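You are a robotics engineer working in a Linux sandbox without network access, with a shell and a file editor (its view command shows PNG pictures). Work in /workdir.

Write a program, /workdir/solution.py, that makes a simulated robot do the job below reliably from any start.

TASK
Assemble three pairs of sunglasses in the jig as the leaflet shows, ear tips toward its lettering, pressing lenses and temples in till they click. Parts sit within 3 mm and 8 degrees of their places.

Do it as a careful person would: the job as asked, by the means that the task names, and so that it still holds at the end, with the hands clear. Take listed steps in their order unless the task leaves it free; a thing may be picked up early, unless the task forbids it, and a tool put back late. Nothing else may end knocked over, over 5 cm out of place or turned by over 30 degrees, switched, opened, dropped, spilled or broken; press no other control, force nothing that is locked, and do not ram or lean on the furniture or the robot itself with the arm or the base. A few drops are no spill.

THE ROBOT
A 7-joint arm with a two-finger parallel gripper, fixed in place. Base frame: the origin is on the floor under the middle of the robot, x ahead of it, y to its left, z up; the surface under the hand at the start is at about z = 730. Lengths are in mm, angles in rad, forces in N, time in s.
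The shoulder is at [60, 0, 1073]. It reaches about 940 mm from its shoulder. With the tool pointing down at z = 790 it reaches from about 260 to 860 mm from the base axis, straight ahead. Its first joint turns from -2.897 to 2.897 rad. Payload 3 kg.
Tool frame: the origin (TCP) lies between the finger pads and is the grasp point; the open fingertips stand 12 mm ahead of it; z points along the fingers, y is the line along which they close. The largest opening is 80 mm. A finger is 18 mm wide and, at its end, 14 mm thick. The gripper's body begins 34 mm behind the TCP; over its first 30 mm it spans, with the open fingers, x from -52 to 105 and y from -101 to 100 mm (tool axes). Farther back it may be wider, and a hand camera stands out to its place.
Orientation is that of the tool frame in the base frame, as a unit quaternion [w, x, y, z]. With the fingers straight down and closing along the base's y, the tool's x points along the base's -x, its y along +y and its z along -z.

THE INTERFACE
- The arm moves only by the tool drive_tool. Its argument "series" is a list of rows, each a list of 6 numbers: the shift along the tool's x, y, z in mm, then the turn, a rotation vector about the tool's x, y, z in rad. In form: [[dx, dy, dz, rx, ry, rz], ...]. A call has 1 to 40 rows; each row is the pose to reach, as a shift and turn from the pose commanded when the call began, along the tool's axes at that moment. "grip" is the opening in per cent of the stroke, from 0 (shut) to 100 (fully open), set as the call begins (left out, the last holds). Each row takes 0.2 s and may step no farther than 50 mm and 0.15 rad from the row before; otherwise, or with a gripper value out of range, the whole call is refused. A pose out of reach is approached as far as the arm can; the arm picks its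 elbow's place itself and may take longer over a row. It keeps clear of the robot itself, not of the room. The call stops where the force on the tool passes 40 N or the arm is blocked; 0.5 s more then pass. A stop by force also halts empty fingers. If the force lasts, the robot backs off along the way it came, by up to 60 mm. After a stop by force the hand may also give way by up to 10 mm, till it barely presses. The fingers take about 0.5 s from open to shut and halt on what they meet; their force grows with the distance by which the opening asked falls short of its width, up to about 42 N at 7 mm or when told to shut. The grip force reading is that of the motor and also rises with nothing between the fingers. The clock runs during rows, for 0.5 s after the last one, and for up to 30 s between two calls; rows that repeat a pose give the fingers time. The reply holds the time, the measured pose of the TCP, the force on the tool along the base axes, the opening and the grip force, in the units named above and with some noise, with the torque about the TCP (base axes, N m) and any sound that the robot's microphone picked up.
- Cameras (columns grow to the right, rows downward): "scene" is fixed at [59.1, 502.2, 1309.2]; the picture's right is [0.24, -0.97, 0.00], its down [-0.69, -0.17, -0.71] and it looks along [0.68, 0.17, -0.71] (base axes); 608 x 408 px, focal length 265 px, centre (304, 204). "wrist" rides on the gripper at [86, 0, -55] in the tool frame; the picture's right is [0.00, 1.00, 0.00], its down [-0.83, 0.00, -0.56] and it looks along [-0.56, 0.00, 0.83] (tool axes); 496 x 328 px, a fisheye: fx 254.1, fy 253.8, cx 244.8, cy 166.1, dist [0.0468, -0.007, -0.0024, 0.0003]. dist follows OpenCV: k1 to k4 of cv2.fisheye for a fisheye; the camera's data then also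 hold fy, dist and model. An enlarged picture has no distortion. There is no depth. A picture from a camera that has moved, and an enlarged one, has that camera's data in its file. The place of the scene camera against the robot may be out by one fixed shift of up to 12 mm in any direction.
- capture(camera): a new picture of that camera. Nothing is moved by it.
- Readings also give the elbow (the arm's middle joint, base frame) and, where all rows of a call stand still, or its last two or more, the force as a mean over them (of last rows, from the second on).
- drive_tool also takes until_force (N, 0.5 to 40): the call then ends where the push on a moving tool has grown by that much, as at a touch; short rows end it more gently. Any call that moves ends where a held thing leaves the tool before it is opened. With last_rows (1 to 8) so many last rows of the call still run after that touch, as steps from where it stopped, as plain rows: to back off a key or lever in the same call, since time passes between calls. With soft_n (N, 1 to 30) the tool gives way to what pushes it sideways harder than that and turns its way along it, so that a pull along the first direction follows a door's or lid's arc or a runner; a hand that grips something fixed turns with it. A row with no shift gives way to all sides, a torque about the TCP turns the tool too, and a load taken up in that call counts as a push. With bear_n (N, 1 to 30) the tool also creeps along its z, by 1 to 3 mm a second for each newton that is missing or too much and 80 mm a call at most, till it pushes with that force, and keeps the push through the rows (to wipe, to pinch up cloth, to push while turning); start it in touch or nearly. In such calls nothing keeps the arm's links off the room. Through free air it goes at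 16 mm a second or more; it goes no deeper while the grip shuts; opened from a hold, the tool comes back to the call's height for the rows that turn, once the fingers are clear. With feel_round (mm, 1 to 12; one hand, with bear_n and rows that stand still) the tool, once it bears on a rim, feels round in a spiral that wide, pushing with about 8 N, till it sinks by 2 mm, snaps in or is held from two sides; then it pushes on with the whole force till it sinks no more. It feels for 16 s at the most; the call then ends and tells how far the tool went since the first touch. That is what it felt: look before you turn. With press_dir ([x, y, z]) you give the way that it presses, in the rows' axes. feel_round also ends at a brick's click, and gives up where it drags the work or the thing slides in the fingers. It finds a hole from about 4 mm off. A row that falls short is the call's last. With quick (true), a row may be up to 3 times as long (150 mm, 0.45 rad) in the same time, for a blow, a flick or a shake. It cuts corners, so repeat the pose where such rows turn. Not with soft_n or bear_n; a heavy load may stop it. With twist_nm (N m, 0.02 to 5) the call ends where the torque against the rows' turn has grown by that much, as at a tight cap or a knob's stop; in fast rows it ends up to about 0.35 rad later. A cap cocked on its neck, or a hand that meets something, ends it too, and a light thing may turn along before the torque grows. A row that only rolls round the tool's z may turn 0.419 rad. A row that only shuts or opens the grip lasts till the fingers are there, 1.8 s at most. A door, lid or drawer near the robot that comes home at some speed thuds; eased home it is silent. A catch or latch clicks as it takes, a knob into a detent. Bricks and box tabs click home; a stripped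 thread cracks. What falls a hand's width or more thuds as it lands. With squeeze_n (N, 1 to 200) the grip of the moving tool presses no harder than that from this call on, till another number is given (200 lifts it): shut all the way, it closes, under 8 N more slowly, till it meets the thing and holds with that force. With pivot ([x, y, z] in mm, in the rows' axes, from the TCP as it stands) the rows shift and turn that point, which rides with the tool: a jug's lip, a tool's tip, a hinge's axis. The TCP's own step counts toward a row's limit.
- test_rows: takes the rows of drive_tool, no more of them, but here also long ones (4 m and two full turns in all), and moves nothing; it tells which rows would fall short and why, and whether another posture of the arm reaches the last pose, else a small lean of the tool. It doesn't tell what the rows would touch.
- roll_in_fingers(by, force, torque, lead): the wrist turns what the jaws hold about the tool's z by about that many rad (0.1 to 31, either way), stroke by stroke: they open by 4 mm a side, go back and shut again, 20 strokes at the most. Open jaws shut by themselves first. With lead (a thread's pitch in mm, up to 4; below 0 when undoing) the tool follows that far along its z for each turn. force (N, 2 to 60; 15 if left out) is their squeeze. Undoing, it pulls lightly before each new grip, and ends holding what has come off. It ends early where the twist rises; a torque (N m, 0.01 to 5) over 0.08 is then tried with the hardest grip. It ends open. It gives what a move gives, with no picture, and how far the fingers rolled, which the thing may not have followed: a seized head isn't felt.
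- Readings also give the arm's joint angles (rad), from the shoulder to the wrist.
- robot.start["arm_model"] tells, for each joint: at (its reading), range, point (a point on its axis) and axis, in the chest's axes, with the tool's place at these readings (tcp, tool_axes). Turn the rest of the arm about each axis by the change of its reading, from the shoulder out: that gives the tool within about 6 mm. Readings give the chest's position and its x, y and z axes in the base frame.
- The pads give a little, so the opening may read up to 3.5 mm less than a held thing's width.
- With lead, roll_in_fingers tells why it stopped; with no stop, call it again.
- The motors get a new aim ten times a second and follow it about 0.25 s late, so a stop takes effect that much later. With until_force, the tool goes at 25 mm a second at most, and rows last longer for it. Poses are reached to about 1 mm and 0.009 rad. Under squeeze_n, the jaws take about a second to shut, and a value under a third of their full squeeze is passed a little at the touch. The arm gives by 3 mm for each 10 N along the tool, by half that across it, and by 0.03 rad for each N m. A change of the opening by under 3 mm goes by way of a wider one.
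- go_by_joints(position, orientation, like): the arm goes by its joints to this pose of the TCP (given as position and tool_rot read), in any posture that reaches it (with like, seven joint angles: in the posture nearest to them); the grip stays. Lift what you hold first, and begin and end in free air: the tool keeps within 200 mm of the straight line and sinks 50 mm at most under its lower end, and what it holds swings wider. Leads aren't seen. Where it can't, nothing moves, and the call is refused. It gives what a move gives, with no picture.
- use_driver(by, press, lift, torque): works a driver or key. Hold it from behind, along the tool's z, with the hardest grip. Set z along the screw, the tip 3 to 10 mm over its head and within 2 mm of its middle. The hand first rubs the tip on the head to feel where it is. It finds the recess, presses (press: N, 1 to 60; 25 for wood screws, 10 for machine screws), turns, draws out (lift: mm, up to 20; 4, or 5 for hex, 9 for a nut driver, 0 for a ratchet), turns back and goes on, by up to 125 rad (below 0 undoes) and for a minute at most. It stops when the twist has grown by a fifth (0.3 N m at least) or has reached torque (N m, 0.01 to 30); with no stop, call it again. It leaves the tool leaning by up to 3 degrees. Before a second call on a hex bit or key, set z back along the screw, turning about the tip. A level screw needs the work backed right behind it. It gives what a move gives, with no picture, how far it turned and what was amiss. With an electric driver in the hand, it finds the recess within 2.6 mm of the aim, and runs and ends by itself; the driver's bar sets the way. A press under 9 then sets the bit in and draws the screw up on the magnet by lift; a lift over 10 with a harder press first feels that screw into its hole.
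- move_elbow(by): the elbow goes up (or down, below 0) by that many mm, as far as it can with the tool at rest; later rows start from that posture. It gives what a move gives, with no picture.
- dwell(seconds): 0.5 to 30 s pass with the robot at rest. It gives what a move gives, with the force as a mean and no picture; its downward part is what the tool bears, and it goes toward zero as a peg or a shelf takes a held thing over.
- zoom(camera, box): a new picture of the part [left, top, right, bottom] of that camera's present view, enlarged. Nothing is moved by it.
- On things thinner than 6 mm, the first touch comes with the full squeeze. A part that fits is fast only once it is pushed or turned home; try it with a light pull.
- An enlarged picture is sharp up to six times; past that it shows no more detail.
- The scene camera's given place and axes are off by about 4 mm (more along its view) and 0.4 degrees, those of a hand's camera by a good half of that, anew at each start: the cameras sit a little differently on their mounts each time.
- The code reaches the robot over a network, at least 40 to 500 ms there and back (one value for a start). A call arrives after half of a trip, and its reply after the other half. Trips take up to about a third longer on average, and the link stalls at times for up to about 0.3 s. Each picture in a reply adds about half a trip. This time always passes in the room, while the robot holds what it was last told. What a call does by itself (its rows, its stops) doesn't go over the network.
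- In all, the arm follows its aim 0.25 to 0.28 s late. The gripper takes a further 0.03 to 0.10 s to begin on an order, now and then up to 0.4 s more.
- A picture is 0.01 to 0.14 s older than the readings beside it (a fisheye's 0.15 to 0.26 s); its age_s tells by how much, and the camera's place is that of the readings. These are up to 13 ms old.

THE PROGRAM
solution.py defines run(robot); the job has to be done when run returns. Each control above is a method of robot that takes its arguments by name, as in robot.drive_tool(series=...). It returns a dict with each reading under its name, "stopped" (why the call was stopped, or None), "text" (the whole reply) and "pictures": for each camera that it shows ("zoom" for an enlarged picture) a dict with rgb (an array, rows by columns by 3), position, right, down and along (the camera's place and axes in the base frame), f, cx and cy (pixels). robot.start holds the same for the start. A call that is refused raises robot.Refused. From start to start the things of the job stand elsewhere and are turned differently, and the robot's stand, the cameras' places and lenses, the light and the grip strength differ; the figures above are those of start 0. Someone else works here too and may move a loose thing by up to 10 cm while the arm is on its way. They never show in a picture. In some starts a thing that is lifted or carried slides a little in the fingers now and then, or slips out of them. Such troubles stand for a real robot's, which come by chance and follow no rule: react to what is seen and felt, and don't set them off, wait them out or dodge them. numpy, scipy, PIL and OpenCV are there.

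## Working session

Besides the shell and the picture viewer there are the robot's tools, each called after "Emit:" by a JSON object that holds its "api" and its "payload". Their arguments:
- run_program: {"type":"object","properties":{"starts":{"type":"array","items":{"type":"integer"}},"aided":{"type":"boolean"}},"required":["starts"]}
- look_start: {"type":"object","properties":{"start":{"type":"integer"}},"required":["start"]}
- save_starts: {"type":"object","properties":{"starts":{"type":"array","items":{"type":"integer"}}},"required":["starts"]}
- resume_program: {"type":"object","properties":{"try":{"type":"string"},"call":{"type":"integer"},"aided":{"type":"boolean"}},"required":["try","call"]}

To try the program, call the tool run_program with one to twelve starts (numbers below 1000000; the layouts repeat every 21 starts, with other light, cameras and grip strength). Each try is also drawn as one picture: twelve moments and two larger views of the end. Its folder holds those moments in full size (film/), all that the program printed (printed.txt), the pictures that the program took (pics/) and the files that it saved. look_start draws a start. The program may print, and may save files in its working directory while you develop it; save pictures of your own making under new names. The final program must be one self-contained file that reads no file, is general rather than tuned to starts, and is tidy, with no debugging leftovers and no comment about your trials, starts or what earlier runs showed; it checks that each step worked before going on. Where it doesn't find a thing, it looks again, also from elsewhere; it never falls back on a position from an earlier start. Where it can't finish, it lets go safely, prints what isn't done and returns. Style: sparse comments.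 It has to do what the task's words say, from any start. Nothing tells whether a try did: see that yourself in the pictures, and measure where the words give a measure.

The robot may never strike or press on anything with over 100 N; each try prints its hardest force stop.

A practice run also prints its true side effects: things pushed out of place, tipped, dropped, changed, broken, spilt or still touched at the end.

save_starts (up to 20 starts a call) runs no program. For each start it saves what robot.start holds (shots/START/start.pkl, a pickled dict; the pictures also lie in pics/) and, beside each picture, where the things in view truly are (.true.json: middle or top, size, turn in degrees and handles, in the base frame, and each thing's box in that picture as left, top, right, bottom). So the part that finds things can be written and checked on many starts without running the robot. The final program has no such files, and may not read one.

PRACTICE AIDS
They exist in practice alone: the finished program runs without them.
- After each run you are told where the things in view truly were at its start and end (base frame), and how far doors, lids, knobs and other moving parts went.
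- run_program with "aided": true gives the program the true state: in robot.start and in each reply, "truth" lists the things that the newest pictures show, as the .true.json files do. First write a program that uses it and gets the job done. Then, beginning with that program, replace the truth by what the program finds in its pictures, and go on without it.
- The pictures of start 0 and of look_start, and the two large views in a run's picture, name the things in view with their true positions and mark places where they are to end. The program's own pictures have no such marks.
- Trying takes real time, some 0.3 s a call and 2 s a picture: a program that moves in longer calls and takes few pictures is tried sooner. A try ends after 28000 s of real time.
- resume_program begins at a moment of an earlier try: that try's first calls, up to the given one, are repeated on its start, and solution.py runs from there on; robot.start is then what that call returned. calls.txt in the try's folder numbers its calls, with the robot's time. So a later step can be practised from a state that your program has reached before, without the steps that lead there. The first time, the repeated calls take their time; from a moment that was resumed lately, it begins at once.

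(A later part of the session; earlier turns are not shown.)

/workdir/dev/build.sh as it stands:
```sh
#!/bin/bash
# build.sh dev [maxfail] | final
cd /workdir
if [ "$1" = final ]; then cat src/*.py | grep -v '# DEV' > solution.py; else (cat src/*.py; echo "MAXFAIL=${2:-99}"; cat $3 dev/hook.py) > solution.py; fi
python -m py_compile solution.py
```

```bash
cd /workdir; sed -n 330,400p src/d_parts.py; cat src/e_job.py
```

```text
def cheapest(plans, limit=np.inf):
    return sorted((plan for plan in plans if plan.cost < limit), key=lambda plan: plan.cost)


class Planner:
    """Weighs the ways to bring one part to a seat, directly or by way of a new grip."""
    REGRIP, DEAD_END = 1.2, 30.0

    def __init__(self, scene, part, reaches):
        self.scene, self.part, self.reaches, self.others = scene, part, reaches, scene.obstacles(part)
        self.grasps = part.grasps()
        goals = [(0.1 * rank, seat @ spin, True) for rank, seat in enumerate(scene.seats(part))
                 for spin in part.symmetries]
        if isinstance(part, Temple) and not part.stands(part.pose):
            goals = [(0, socket, False) for socket in scene.sockets()]
        self.endings = cheapest((Plan(cost + grasp.cost + self.seat_cost(grasp, goal), grasp, goal, final)
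                                 for cost, goal, final in goals for grasp in self.grasps if grasp.final), self.DEAD_END)

    def seat_cost(self, grasp, seat):
        T = seat @ grasp.pose
        if not in_reach(T) or isinstance(self.part, Lens) and abs(T[:3, 1] @ self.scene.jig[:3, 0]) > 0.2:
            return np.inf
        return crowding(shift(z=4) @ T, hand_boxes(T, grasp.opening), self.others) ** 2

    def pick_cost(self, grasp, at):
        T = at @ grasp.pose
        way = [T, T @ shift(z=-APPROACH / 2), T @ shift(z=-APPROACH), shift(z=60) @ T @ shift(z=-APPROACH)]
        if T[2, 2] > -0.6 or not all(map(in_reach, way)):
            return np.inf
        own = carry(at, self.part.shape.sparse)
        around = np.vstack([self.others, np.c_[own, np.zeros(len(own))]])
        tight = max(crowding(P, hand_boxes(P, grasp.opening), around) for P in way)
        failures = sum(near(T, other, 8, 15) for other in self.part.failed_grasps)
        return 1 + T[2, 2] + 0.4 * failures + tight ** 2 if tight < 3 else np.inf

    def direct(self, at, endings):
        return [plan._replace(cost=plan.cost + self.pick_cost(plan.grasp, at)
                              + effort(at @ plan.grasp.pose, plan.goal @ plan.grasp.pose)) for plan in endings]

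    def aside(self):
        part, plans = self.part, []
        picks = cheapest(Plan(g.cost + self.pick_cost(g, part.pose), g, None, False) for g in self.grasps)
        picks = list(islice((pick for pick in picks if self.reaches(part.pose @ pick.grasp.pose)), 4))
        places = self.scene.spare_places(part)
        hands = ((plan, part.flattened(places[0]) @ plan.grasp.pose) for plan in self.endings)
        from_table = [plan for plan, T in hands if crowding(T, hand_boxes(T, 0), self.others[:0]) < 1][:8]
        for place in places:
            if load_crowding(part, shift(z=14) @ place, self.others + [0, 0, 14, 10]) > 0.5:
                continue
            later = min([plan.cost for plan in self.direct(part.flattened(place), from_table)] + [self.DEAD_END])
            for cost, grasp, _, _ in picks:
                cost += self.pick_cost(grasp, place) / 4 + effort(part.pose @ grasp.pose, place @ grasp.pose)
                plans.append(Plan(cost + self.REGRIP + later, grasp, place, False))
        return plans

    def feasible(self, plans):
        return next((plan for plan in plans[:20]
                     if self.reaches(self.part.pose @ plan.grasp.pose, plan.goal @ plan.grasp.pose)), None)

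    def best(self):
        direct = self.direct(self.part.pose, self.endings)
        limit = self.DEAD_END if self.scene.seats(self.part) else np.inf
        return self.feasible(cheapest(direct, self.REGRIP)) or self.feasible(cheapest(direct + self.aside(), limit))


# ---------------------------------------------------------------- the job

class Job:
    ATTEMPTS, FAILURES = 14, 8

    def __init__(self, robot):
        self.arm, self.scene = Arm(robot), Scene()
        self.calibrated = False
        self.part, self.held, self.origin = None, None, None

    # Looking about

    def sweep(self, offset):
        stops = [turn(z=bearing) @ hand_pose((480 - offset, 0, 1060)) for bearing in np.linspace(46, -24, 6)]
        stops += [turn(z=bearing) @ hand_pose((670 - offset, 0, 1030), 0, 15) for bearing in np.linspace(-30, 40, 7)]
        stops += [hand_pose((630 - offset, y + offset, 1000), 0, -20) for y in np.linspace(560, -270, 9)]
        self.travel(stops[0])
        self.arm.grip(80)
        views = []
        for T in stops:
            self.arm.move(T)
            self.arm.raise_elbow()
            views.append(self.arm.look(carry(T, (-75, 0, 310)), 205))
        return views

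    def calibrate(self, views):
        """Measure the camera's mount by looking at the lenses from all sides."""
        scene, flat = self.scene, (10, 10, 0.03, 0.01, 0.01, 10)
        lenses = [(lens.shape, T) for lens in scene.lenses[::2]
                  for T in lens.spots(lens.shape, views, scene.area, POST_TOP, 2)]
        nearest = sorted((T[:3, 3] for _, T in lenses), key=lambda p: norm(p - scene.jig[:3, 3]))
        target, views = np.mean(nearest[:2], 0), list(views)
        for yaw, lean in ((-70, 0), (0, 22), (0, -22), (90, 0), (160, 0)):
            self.travel(hand_pose(target, 0, lean, yaw) @ shift(-20, 0, -100))
            views.append(self.arm.look(target, 75))
        sightings = [(shape, T, flat, views) for shape, T in [(JIG, scene.jig)] + lenses]
        scene.jig, self.calibrated = calibrate(self.arm.mount, sightings)[0], True
        log('mount', np.round(to_row(self.arm.mount.error), 4).tolist(), 'jig', P6(scene.jig))  # DEV

    def survey(self):
        scene = self.scene
        for offset in (0, 50):
            views = self.sweep(offset)
            if scene.jig is None:
                scene.find_jig(views)
            if scene.jig is None:
                continue
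            if not self.calibrated:
                self.calibrate(views)
            scene.update(views)
            if all(part.seen if part.done else part.pose is not None for part in scene.parts):
                return

    def locate(self, part):
        """Refine the pose of a part from close by."""
        shape = part.visible(part.pose)
        T, score = fit(shape, part.pose, [self.arm.look(part.middle(), shape.radius + 14)], part.slack(part.pose))
        log('locate', round(score, 2), P6(inv(part.pose) @ T))  # DEV
        if score < 0.4 or not near(T, part.pose, 10, 12):
            part.false_finds.append(part.pose)
            raise Trouble("it is not where it was")
        part.pose = T

    # Carrying

    def travel(self, T):
        """Go up, across and down, no higher than the things on the way ask for."""
        arm, obstacles = self.arm, self.scene.obstacles(self.part)

        def clear(P):
            boxes = hand_boxes(P, arm.opening)
            boxes[:, 6] = 12
            load = load_crowding(self.part, P @ self.held, obstacles) if self.part else 0
            return max(crowding(P, boxes, obstacles), load) < 0.2

        if crowding(T, hand_boxes(T, arm.opening), obstacles) > 8:
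            raise Trouble("there is no room for the hand")
        lowest = max(arm.aim[2, 3], T[2, 3])
        for z in np.arange(lowest, max(lowest, TABLE + 330) + 1, 12):
            up, over = (shift(z=z - P[2, 3]) @ P for P in (arm.aim, T))
            if all(map(clear, path(up, over, 15))):
                break
        for P in (up, over, T):
            if not near(arm.aim, P, 0.5, 0.3):
                arm.move(P, step=28 if self.part or P is T else 40)
                arm.raise_elbow()

    def pick(self, part, grasp):
        arm, standing = self.arm, part.stands(part.pose)
        arm.grip(grasp.opening)
        self.travel(part.pose @ grasp.pose @ shift(z=-APPROACH))
        self.locate(part)
        T, gap = part.pose @ grasp.pose, 36 if standing else 14
        part.failed_grasps.append(T)
        arm.settle(T @ shift(z=-gap))
        arm.touch(T, 4, gap / 9)
        if not near(arm.at, T, 2.7, 3):
            arm.move(T @ shift(z=-APPROACH))
            raise Trouble("the fingers met something")
        if arm.grip(0, part.squeeze) < 1.5:
            raise Trouble("the fingers shut on nothing")
        self.part, self.held, self.origin = part, inv(arm.at) @ part.pose, part.pose
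        part.home = part.pose if part.home is None else part.home
        part.pose, part.false_finds = None, []
        arm.move(shift(z=48 if standing else 25) @ arm.aim, step=8, soft_n=3 if standing else 30)
        self.keep_to_lane(arm.aim @ self.held)
        self.inspect()
        part.failed_grasps = []

    def keep_to_lane(self, T):
        """Bring a temple from the rack abreast of a pose, in the lane between the jig and the rack."""
        jig = self.scene.jig
        if self.part.stands(self.origin) and (inv(jig) @ self.origin)[1, 3] > LANE:
            self.travel(pose((LANE - (inv(jig) @ T)[1, 3]) * jig[:3, 1]) @ T @ inv(self.held))

    def inspect(self):
        """Measure how the part lies in the fingers."""
        arm, part = self.arm, self.part
        arm.rest()
        if arm.opening < 1.5:
            raise Trouble("it slipped out of the fingers")
        views = [arm.look(carry(arm.at @ self.held, point), radius) for point, radius in part.close_ups()]
        best, least = None, 0.45
        for guess in part.slides(arm.at, self.held):
            T, score = part.fit_held(guess, views)
            if score > least:
                best, least = T, score
            if least > 0.85:
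                break
        log('in hand', round(least, 2), best is not None and P6(inv(arm.at @ self.held) @ best))  # DEV
        if best is None:
            raise Trouble("it can't be made out in the fingers")
        self.held = inv(arm.at) @ best
        return views

    def hover(self, goal):
        """Hold the part at a pose, looking again if it has slid in the fingers."""
        for _ in range(3):
            self.arm.settle(goal @ inv(self.held))
            views = self.inspect()
            if near(self.arm.at @ self.held, goal, 3.5, 4):
                break
        return views

    def release(self, rest=None):
        arm = self.arm
        self.part.pose, self.part = arm.at @ self.held if rest is None else rest, None
        arm.grip(arm.opening + 9)
        arm.move(arm.aim @ shift(z=-APPROACH), step=12, soft_n=30)

    def lay(self, place):
        arm, T = self.arm, place @ inv(self.held)
        start, end = (48, 3) if self.part.stands(place) else (20, -10)
        self.travel(shift(z=start) @ T)
        arm.settle(shift(z=start - 6) @ T)
        arm.touch(shift(z=end) @ T, 3, 1.5)
        self.release(place)

    def set_aside(self, part, plan):
        if part.stands(plan.goal):
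            self.enter_hinge(part, plan.goal)
            self.release(plan.goal @ part.loose)
        else:
            place = plan.goal @ plan.grasp.pose @ self.held
            self.lay(shift(z=TABLE - carry(place, part.shape.points)[:, 2].min()) @ place)
            part.pose = part.flattened(place)
        self.locate(part)

    # Fitting

    def track_frame(self, frame, views):
        """Refresh the pose of a frame front in the jig; gives how it changed."""
        T, score = fit(frame.outside, frame.pose, views, (2, 2, 0.01, 0.01, 0.01, 0.15), (12, 7, 4, 3))
        log('frame', round(score, 2), P6(inv(frame.pose) @ T))  # DEV
        if score < 0.3 or not near(T, frame.pose, 4, 3):
            raise Trouble("its frame front has moved")
        change, frame.pose = T @ inv(frame.pose), T
        return change

    def fit_frame(self, frame, seat):
        arm = self.arm
        self.travel(shift(z=22) @ seat @ inv(self.held))
        views = self.hover(shift(z=13) @ seat)
        pins, score = fit(PINS, seat, views, (2, 0.01, 0.01, 0.01, 0.01, 0.01), (8, 5, 3))
        log('pins', round(score, 2), P6(inv(seat) @ pins))  # DEV
        if score > 0.3 and near(pins, seat, 2.5, 1):
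            seat = pins
        arm.align(shift(z=7) @ seat, self.held, 0.6)
        arm.feel(shift(z=0.7) @ seat @ inv(self.held), 4)
        log('down', P6(inv(seat) @ arm.at @ self.held))  # DEV
        self.release()
        views = [arm.look(seat[:3, 3], 88)]
        T, score = fit(frame.shape, frame.pose, views, (3, 3, 3, 5, 5, 5))
        log('laid', round(score, 2), P6(inv(seat) @ T))  # DEV
        hinges = [HINGE, HINGE * [-1, 1, 1]]
        if score < 0.5 or abs(carry(inv(seat) @ T, hinges) - hinges).max() > 2.3:
            raise Trouble("it does not lie between the pins")
        frame.pose, frame.done = seat, True
        self.track_frame(frame, views)

    def fit_lens(self, lens, seat):
        arm, clicks = self.arm, self.arm.clicks
        self.travel(shift(z=28) @ seat @ inv(self.held))
        self.hover(shift(z=14) @ seat)
        seat = self.track_frame(self.scene.frame_at(seat), [arm.look(seat[:3, 3], 48)]) @ seat
        arm.align(shift(z=5) @ seat, self.held, 0.35)
        arm.feel(shift(z=-1) @ seat @ inv(self.held), 3, 0.8)
        log('down', P6(inv(seat) @ arm.at @ self.held))  # DEV
        self.release()
        self.press_lens(lens, seat, clicks)

    def press_lens(self, lens, seat, clicks):
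        arm = self.arm
        T, score = fit(lens.shape, seat, [arm.look(seat[:3, 3], 38)], (3, 3, 3, 5, 5, 5))
        log('laid', round(score, 2), P6(inv(seat) @ T))  # DEV
        if score < 0.35 or not near(T, seat, 4.5, 10):
            raise Trouble("it does not lie in its rim")
        lens.pose = T
        arm.grip(0)
        top = hand_pose(carry(seat, (0, 0, LENS_THICK + FINGERTIP)), yaw=hand_angles(arm.aim)[2])
        arm.settle(shift(z=6) @ top)
        if self.press(top, clicks):
            lens.pose, lens.done = seat, True
        arm.move(shift(z=30) @ top, step=12, soft_n=30)
        if not lens.done:
            lens.pose = None
            raise Trouble("it did not click")

    def enter_hinge(self, temple, seat):
        """Bring the peg of the held temple halfway into a hinge; gives the tool's pose for the full depth."""
        arm, above = self.arm, shift(z=PEG + 26) @ seat
        self.keep_to_lane(above)
        self.travel(above @ inv(self.held))
        self.inspect()
        for ahead, aside in ((0, 0), (0, 0), (1, 0), (-1, 0), (0, 1), (0, -1), (2, 0), (-2, 0), *product((1, -1), (1, -1))):
            views = self.hover(shift(z=PEG + 7) @ seat)
            seat = self.track_frame(self.scene.frame_at(seat), views[:1]) @ seat
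            offset = carry(turn(z=hand_angles(arm.aim)[2]), (1.2 * ahead, 0.8 * aside, PEG + 2))
            arm.align(pose(offset) @ seat, self.held, 0.35)
            for force in (4, 6):
                home = shift(z=-(inv(seat) @ arm.at @ self.held)[2, 3]) @ arm.aim
                arm.feel(shift(z=3) @ home, force, 0.9)
                height = (inv(seat) @ arm.at @ self.held)[2, 3]
                log('down', P6(inv(seat) @ arm.at @ self.held))  # DEV
                if height < 4.3:
                    return shift(z=-height) @ arm.at
                if height > PEG - 1:
                    break
            arm.move(shift(z=PEG + 7) @ home, step=3, soft_n=30)
        raise Trouble("it did not go into the hinge")

    def fit_temple(self, temple, seat):
        clicks = self.arm.clicks
        for _ in range(3):
            if self.press(self.enter_hinge(temple, seat), clicks):
                temple.done = True
                self.release(seat)
                return
            self.arm.move(shift(z=PEG + 7) @ self.arm.aim, step=3, soft_n=3)
        raise Trouble("it did not click")

    def press(self, home, clicks):
        """Push down ever harder till a click is heard, unless the part stays well above its place."""
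        arm = self.arm
        for force in (8, 15, 24):
            if arm.clicks > clicks:
                break
            arm.feel(shift(z=-1 - force / 3) @ home, force, 1)
            if arm.at[2, 3] > home[2, 3] + 4:
                break
        log('pressed', P6(inv(home) @ arm.at), arm.clicks - clicks)  # DEV
        return arm.clicks > clicks

    # The whole

    def next_part(self):
        """The leaflet's order, but a part that gives trouble waits for the others of its step."""
        scene = self.scene
        todo = [part for part in scene.parts if not part.done and part.pose is not None
                and part.attempts < self.ATTEMPTS and part.failures < self.FAILURES]
        in_the_way = [other for part in todo if isinstance(part, Frame) for other in scene.blockers(part)]

        def rank(part):
            if isinstance(part, Frame):
                return 0, part.failures // 3, not scene.seats(part), -part.pose[2, 3]
            colour = list(STATIONS).index(part.colour)
            if isinstance(part, Lens):
                return 1, colour, part.failures // 3, -part.pose[1, 3]
            return 2, part.failures // 5, colour, -part.attempts, -part.pose[1, 3]

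        return min((part for part in todo if scene.seats(part) or part in in_the_way), key=rank, default=None)

    def handle(self, part):
        arm = self.arm
        part.attempts += 1
        if isinstance(part, Lens) and part.attempts % 2 == 0:
            for seat, spin in product(self.scene.seats(part), part.symmetries):
                if near(part.pose, seat @ spin, 3.5, 16 if part.round else 8):
                    arm.grip(50)
                    self.travel(hand_pose(carry(seat, (0, 0, 60)), yaw=90))
                    return self.press_lens(part, seat, arm.clicks)
        plan = Planner(self.scene, part, arm.reaches).best()
        if plan is None:
            raise Trouble("no way to grasp it")
        log('plan', part.name, round(plan.cost, 2), P6(plan.grasp.pose), np.round(hand_angles(part.pose @ plan.grasp.pose)), P6(plan.goal), plan.final)  # DEV
        self.pick(part, plan.grasp)
        if not plan.final:
            return self.set_aside(part, plan)
        return {Frame: self.fit_frame, Lens: self.fit_lens, Temple: self.fit_temple}[type(part)](part, plan.goal)

    def attempt(self, name, step, *arguments):
        try:
            step(*arguments)
            return True
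        except (Trouble, self.arm.robot.Refused) as trouble:
            print(f"{name}: {str(trouble).split(';')[0]}")
            log('TROUBLE', name, trouble)  # DEV
            count_trouble()  # DEV
            return False

    def put_back(self):
        if self.arm.grip(0, self.part.squeeze) > 1.5:
            self.lay(self.origin)
        self.part = None

    def put_down(self):
        self.arm.touch(shift(z=TABLE - self.arm.at[2, 3]) @ self.arm.aim, 3, 3)
        self.release()

    def let_go(self):
        for step in (self.put_back, self.put_down):
            if self.part:
                self.attempt("letting go", step)
        self.part = None

    def work(self):
        while True:
            for _ in range(3):
                if self.attempt("looking about", self.survey):
                    break
            part = self.next_part()
            if part is None:
                return
            while part and self.attempt(part.name, self.handle, part):
                part = self.next_part()
            if part:
                part.failures += 1
                self.let_go()


def run(robot):
    job = Job(robot)
    job.work()
    missing = [part.name for part in job.scene.parts if not (part.done and part.seen)]
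    print("Not fitted, or not seen in place: " + ", ".join(missing) if missing else "All three pairs are assembled.")
```

```bash
cd /workdir; cat dev/hook.py dev/injr.py dev/tr.sh dev/moved.py dev/t12.py dev/t14.py dev/replay.py; ls runs | tail -30
```

```text
# ---- dev hook
import pickle as _pk, time as _tm, warnings as _w
_w.simplefilter('ignore', UserWarning)
class _Spy:
    def __init__(s, r):
        s.r = r; s.start = r.start; s.Refused = r.Refused; s.n = 0; s.f = open('trace.txt', 'w'); s.last = r.start; s.truth = r.start.get('truth')
        _pk.dump({k: v for k, v in r.start.items()}, open('start.pkl', 'wb'))
    def __getattr__(s, name):
        def call(**kw):
            s.n += 1
            try: r = getattr(s.r, name)(**kw)
            except s.r.Refused as e:
                print(s.n, name, 'REFUSED', e, file=s.f, flush=True); raise
            s.truth = r.get('truth')
            if name == 'zoom':
                z = dict(r['pictures']['zoom']); z['rgb'] = cv2.imencode('.jpg', z['rgb'], [1, 97, cv2.IMWRITE_JPEG_SAMPLING_FACTOR, cv2.IMWRITE_JPEG_SAMPLING_FACTOR_444])[1]
                with open('views.pkl', 'ab') as g: _pk.dump(dict(z, n=s.n, w=s.last['gripper_width'], truth=r.get('truth')), g)
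                print(s.n, 'zoom', file=s.f, flush=True)
            elif name == 'test_rows':
                if 'short' in r['text']: print(s.n, r['text'][:150], file=s.f, flush=True)
            elif 'position' in r:
                s.last = r
                ex = [l for l in r['text'].split('\n') if l.split(':')[0] not in ('clock', 'position', 'tool_rot', 'ft_force', 'wrist_torque', 'gripper_width', 'gripper_force', 'joint angles', 'elbow', 'chest position', 'chest axes', "joints allow a turn about the tool's z of")]
                a = {k: (round(v, 1) if isinstance(v, float) else v) for k, v in kw.items() if k not in ('series', 'like', 'orientation', 'position')}
                tgt = np.round(kw['series'][-1][:3], 1).tolist() + [len(kw['series'])] if 'series' in kw else np.round(kw.get('position', 0), 1).tolist()
                print(s.n, name[:5], tgt, a or '', '->', r['position'], 'F', r['ft_force'], 'w', r['gripper_width'], r['gripper_force'], 't', r["clock"], 'el', int(r['elbow'][2]), [e[:45] for e in ex if not e.startswith(("mean f","stops so"))] or '', file=s.f, flush=True)
            return r
        return call
def log(*a): print('#', *a, file=SPY.f, flush=True)
def P6(T): return np.round(T[:3, 3], 2).tolist(), np.round(Rotation.from_matrix(T[:3, :3]).as_euler('ZYX', degrees=True), 2).tolist()
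def truth(name): return [(t['centre'], t['yaw'], t['tilt'], t['foot_top_z']) for t in SPY.truth or [] if name in t['name']]
class _Abort(Exception): pass
_troubles = [0]
def count_trouble():
    _troubles[0] += 1
    if _troubles[0] > MAXFAIL: raise _Abort
_run = run
def run(robot):
    global SPY
    SPY = _Spy(robot); t = _tm.process_time(); w = _tm.time()
    try: _run(SPY)
    except _Abort: print('aborted')
    log('cpu', _tm.process_time() - t, 'wall', _tm.time() - w)
DROPS = {}
_init = Job.__init__
def init(self, robot):
    _init(self, robot); rng = np.random.default_rng(int(robot.start['pictures']['wrist']['rgb'].sum()) % 100000)
    DROPS['Frame', rng.integers(1, 4)] = 0; DROPS['Lens', rng.integers(1, 7)] = 0
    for k in rng.choice(6, 2, replace=False): DROPS['Temple', k + 1] = rng.integers(0, 3)
Job.__init__ = init

# ---- practice: drop chosen parts on the way (DROPS: {(type, nth pick): nth travel})
_pick, _travel = Job.pick, Job.travel
_count = {}
def pick(self, part, grasp):
    k = type(part).__name__
    self._due = None
    if part.attempts == 1:
        _count[k] = _count.get(k, 0) + 1
        self._due = DROPS.get((k, _count[k]))
    _pick(self, part, grasp)
def travel(self, T):
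    if self.part and getattr(self, '_due', None) is not None:
        if self._due < 1:
            rng = np.random.default_rng(int(abs(self.arm.at[1, 3]) * 10)); arm = self.arm
            z = max(arm.aim[2, 3], T[2, 3]) + (0 if isinstance(self.part, Temple) else 30)
            A, B = (shift(z=z - P[2, 3]) @ P for P in (arm.aim, T))
            arm.move(A); way = path(A, B, 30); k = rng.integers(0, len(way))
            self._due = None
            if k: arm.follow(way[:k])
            log('INJECT', self.part.name, P6(arm.at))
            arm.follow(way[k:k + 2], grip=(arm.opening + 8) / 0.8); arm.grip(0)
            raise Trouble('practice drop')
        self._due -= 1
    _travel(self, T)
Job.pick, Job.travel = pick, travel
#!/bin/bash
# tr.sh RUN FROM-pattern lines
awk "/$2/{f=1} f" /workdir/runs/$1/trace.txt | grep "^#" | grep -v "confirm\|in hand\|# frame\|0.48 False\|# down" | tr -d '[](),' | sed 's/  */ /g;s/-0.0 /0 /g;s/\.0 / /g' | cut -c1-140 | uniq | head -${3:-40}
import sys; sys.path.insert(0,'/workdir/dev')
from vw import load
import numpy as np
raw,_=load(sys.argv[1]); last={}
for n,r in raw.items():
    if n<int(sys.argv[3]): continue
    for t in r['truth'] or []:
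        if sys.argv[2] in t['name']:
            v=np.r_[t['centre'],t['yaw'],t['tilt']]; L=last.setdefault(t['name'],[])
            if all(abs(v-o).max()>1.5 for o in L[-2:]): L.append(v); print(n,t['name'],v.astype(int))
exec(open('/workdir/dev/replay.py').read())
def full_sweeps(run):
    _,view,raw,jig=load_sweeps(run)
    ns=[n for n,r in raw.items() if r['position'][2]>1020 and r['w']>75]
    groups=[[ns[0]]]
    for a,b in zip(ns,ns[1:]):
        if b-a>4 or len(groups[-1])==22: groups.append([])
        groups[-1].append(b)
    return [g for g in groups if len(g)==22],view,raw,jig
def fallen(raw,g):
    out={}
    for n in g:
        for t in raw[n]['truth'] or []:
            if 'temple' in t['name'] and t['centre'][2]<780: out[t['name']+str(t['centre'])]=t
    return list(out.values())
if __name__=='__main__':
    ims=[];seen=set()
    for run in ('019_start3','019_start1','019_start4','019_start6'):
        S,view,raw,jig=full_sweeps(run)
        for k,g in enumerate(S):
            for t in fallen(raw,g):
                key=(run,t['name'],tuple(t['centre']))
                if key in seen: continue
                seen.add(key); print(run,k,{a:b for a,b in t.items() if a not in ('box','boxes','name')},t['name'])
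                vs=sorted((view(n) for n in g),key=lambda v:norm(v.project(np.array(t['centre']))-248))
                ims+=crops(vs[:1],t['centre'],110,330)
    while len(ims)%4: ims.append(ims[0]*0)
    cv2.imwrite('view/a.png',np.vstack([np.hstack(ims[i:i+4]) for i in range(0,len(ims),4)]))
__name__='x'; exec(open('/workdir/dev/t12.py').read())
import time,warnings; warnings.simplefilter('ignore')
L=[]
def log(*a): L.append(a)
def late_scene(run,k):
    S,view,raw,jig=full_sweeps(run); sc=Scene(); sc.jig=jig; sc.area=(sc.area[0],(jig[1,3]-460,jig[1,3]+520))
    sc.first_views=[view(n) for n in S[0]]; V=[view(n) for n in S[k]]
    for f in sc.frames.values(): f.pose=jig@pose(STATIONS[f.colour]); f.done=True
    for l in sc.lenses: l.pose=sc.seats(l)[0]; l.done=True
    return sc,V,fallen(raw,S[k])
exec(open('/workdir/dev/lib.py').read())
import re,os
def log(*a): print('  ',*a)
def first_scene(run,quiet=True):
    global log
    txt=open(f'/workdir/runs/{run}/trace.txt').read()
    m=re.search(r'# mount (\[.*?\]) jig \((\[.*?\]), (\[.*?\])',txt); err,p,e=[eval(g) for g in m.groups()]
    V,mt,raw=views_of(run,err)
    j=Job.__new__(Job); j.scene=sc=Scene(); sc.jig=pose(p)@turn(z=e[0]); j.part=None
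    l=log
    if quiet: log=lambda *a:None
    sc.update(list(V.values())[:21]); log=l
    return j,V,raw
def topview(sc,out=None):
    im=np.full((600*1,1100,3),255,np.uint8)
    for pts,col in ((sc.models(),None),(sc.clutter,1)):
        for x,y,z,r in pts[np.argsort(pts[:,2])]:
            c=(170,170,170) if col is None else cv2.applyColorMap(np.uint8([[np.clip((z-730)*3,0,255)]]),cv2.COLORMAP_JET)[0,0].tolist()
            cv2.circle(im,(int(700-y),int(950-x)),1+(col is not None),c,-1)
    return im
def crops(vs,p,r=60,s=300):
    out=[]
    for v in vs:
        if v.shows(p):
            u,w=v.project(np.array(p,float)).astype(int); im=cv2.copyMakeBorder(v.rgb[...,::-1].astype(np.uint8),r,r,r,r,0)
            out.append(cv2.resize(im[w:w+2*r,u:u+2*r],(s,s),interpolation=cv2.INTER_CUBIC))
    return out
def load_sweeps(run):
    """views of the sweeps only"""
    txt=open(f'/workdir/runs/{run}/trace.txt').read()
    err,p,e=[eval(g) for g in re.search(r'# mount (\[.*?\]) jig \((\[.*?\]), (\[.*?\])',txt).groups()]
    raw,start=load(run)
    w,x,y,z=start['tool_rot']; at=pose(start['position'],Rotation.from_quat([x,y,z,w]).as_matrix())
    m=Mount(inv(at)@camera_pose(start['pictures']['wrist'])); m.error=from_row(np.array(err))
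    ns=[n for n,r in raw.items() if r['position'][2]>1020 and r['w']>75]
    k=21 if run<'015' else 22
    return [ns[i:i+k] for i in range(0,len(ns),k)],(lambda n: View(raw[n],m,raw[n]['w'])),raw,pose(p)@turn(z=e[0])
def run_views(run):
    txt=open(f'/workdir/runs/{run}/trace.txt').read()
    m=re.search(r'# mount (\[.*?\]) jig \((\[.*?\]), (\[.*?\])',txt); err,p,e=[eval(g) for g in m.groups()]
    V,mt,raw=views_of(run,err); return V,raw,pose(p)@turn(z=e[0])
def sweeps(V):
    ns=[n for n,v in V.items() if v.tool[2,3]>985]; return [ns[i:i+21] for i in range(0,len(ns),21)]
014_start2
014_start3
014_start5
014_start8
014_start9
015_start0
016_start0
017_start11
017_start17
017_start2
017_start3
018_start11
019_start1
019_start3
019_start4
019_start6
020_start10
020_start12
020_start13
020_start15
020_start18
020_start6
021_start21
021_start26
021_start27
021_start28
021_start31
021_start36
021_start38
021_start39
```

```bash
cd /workdir; dev/build.sh dev 30; cp -r src /tmp/src_v4
```

```text
(no output)
```

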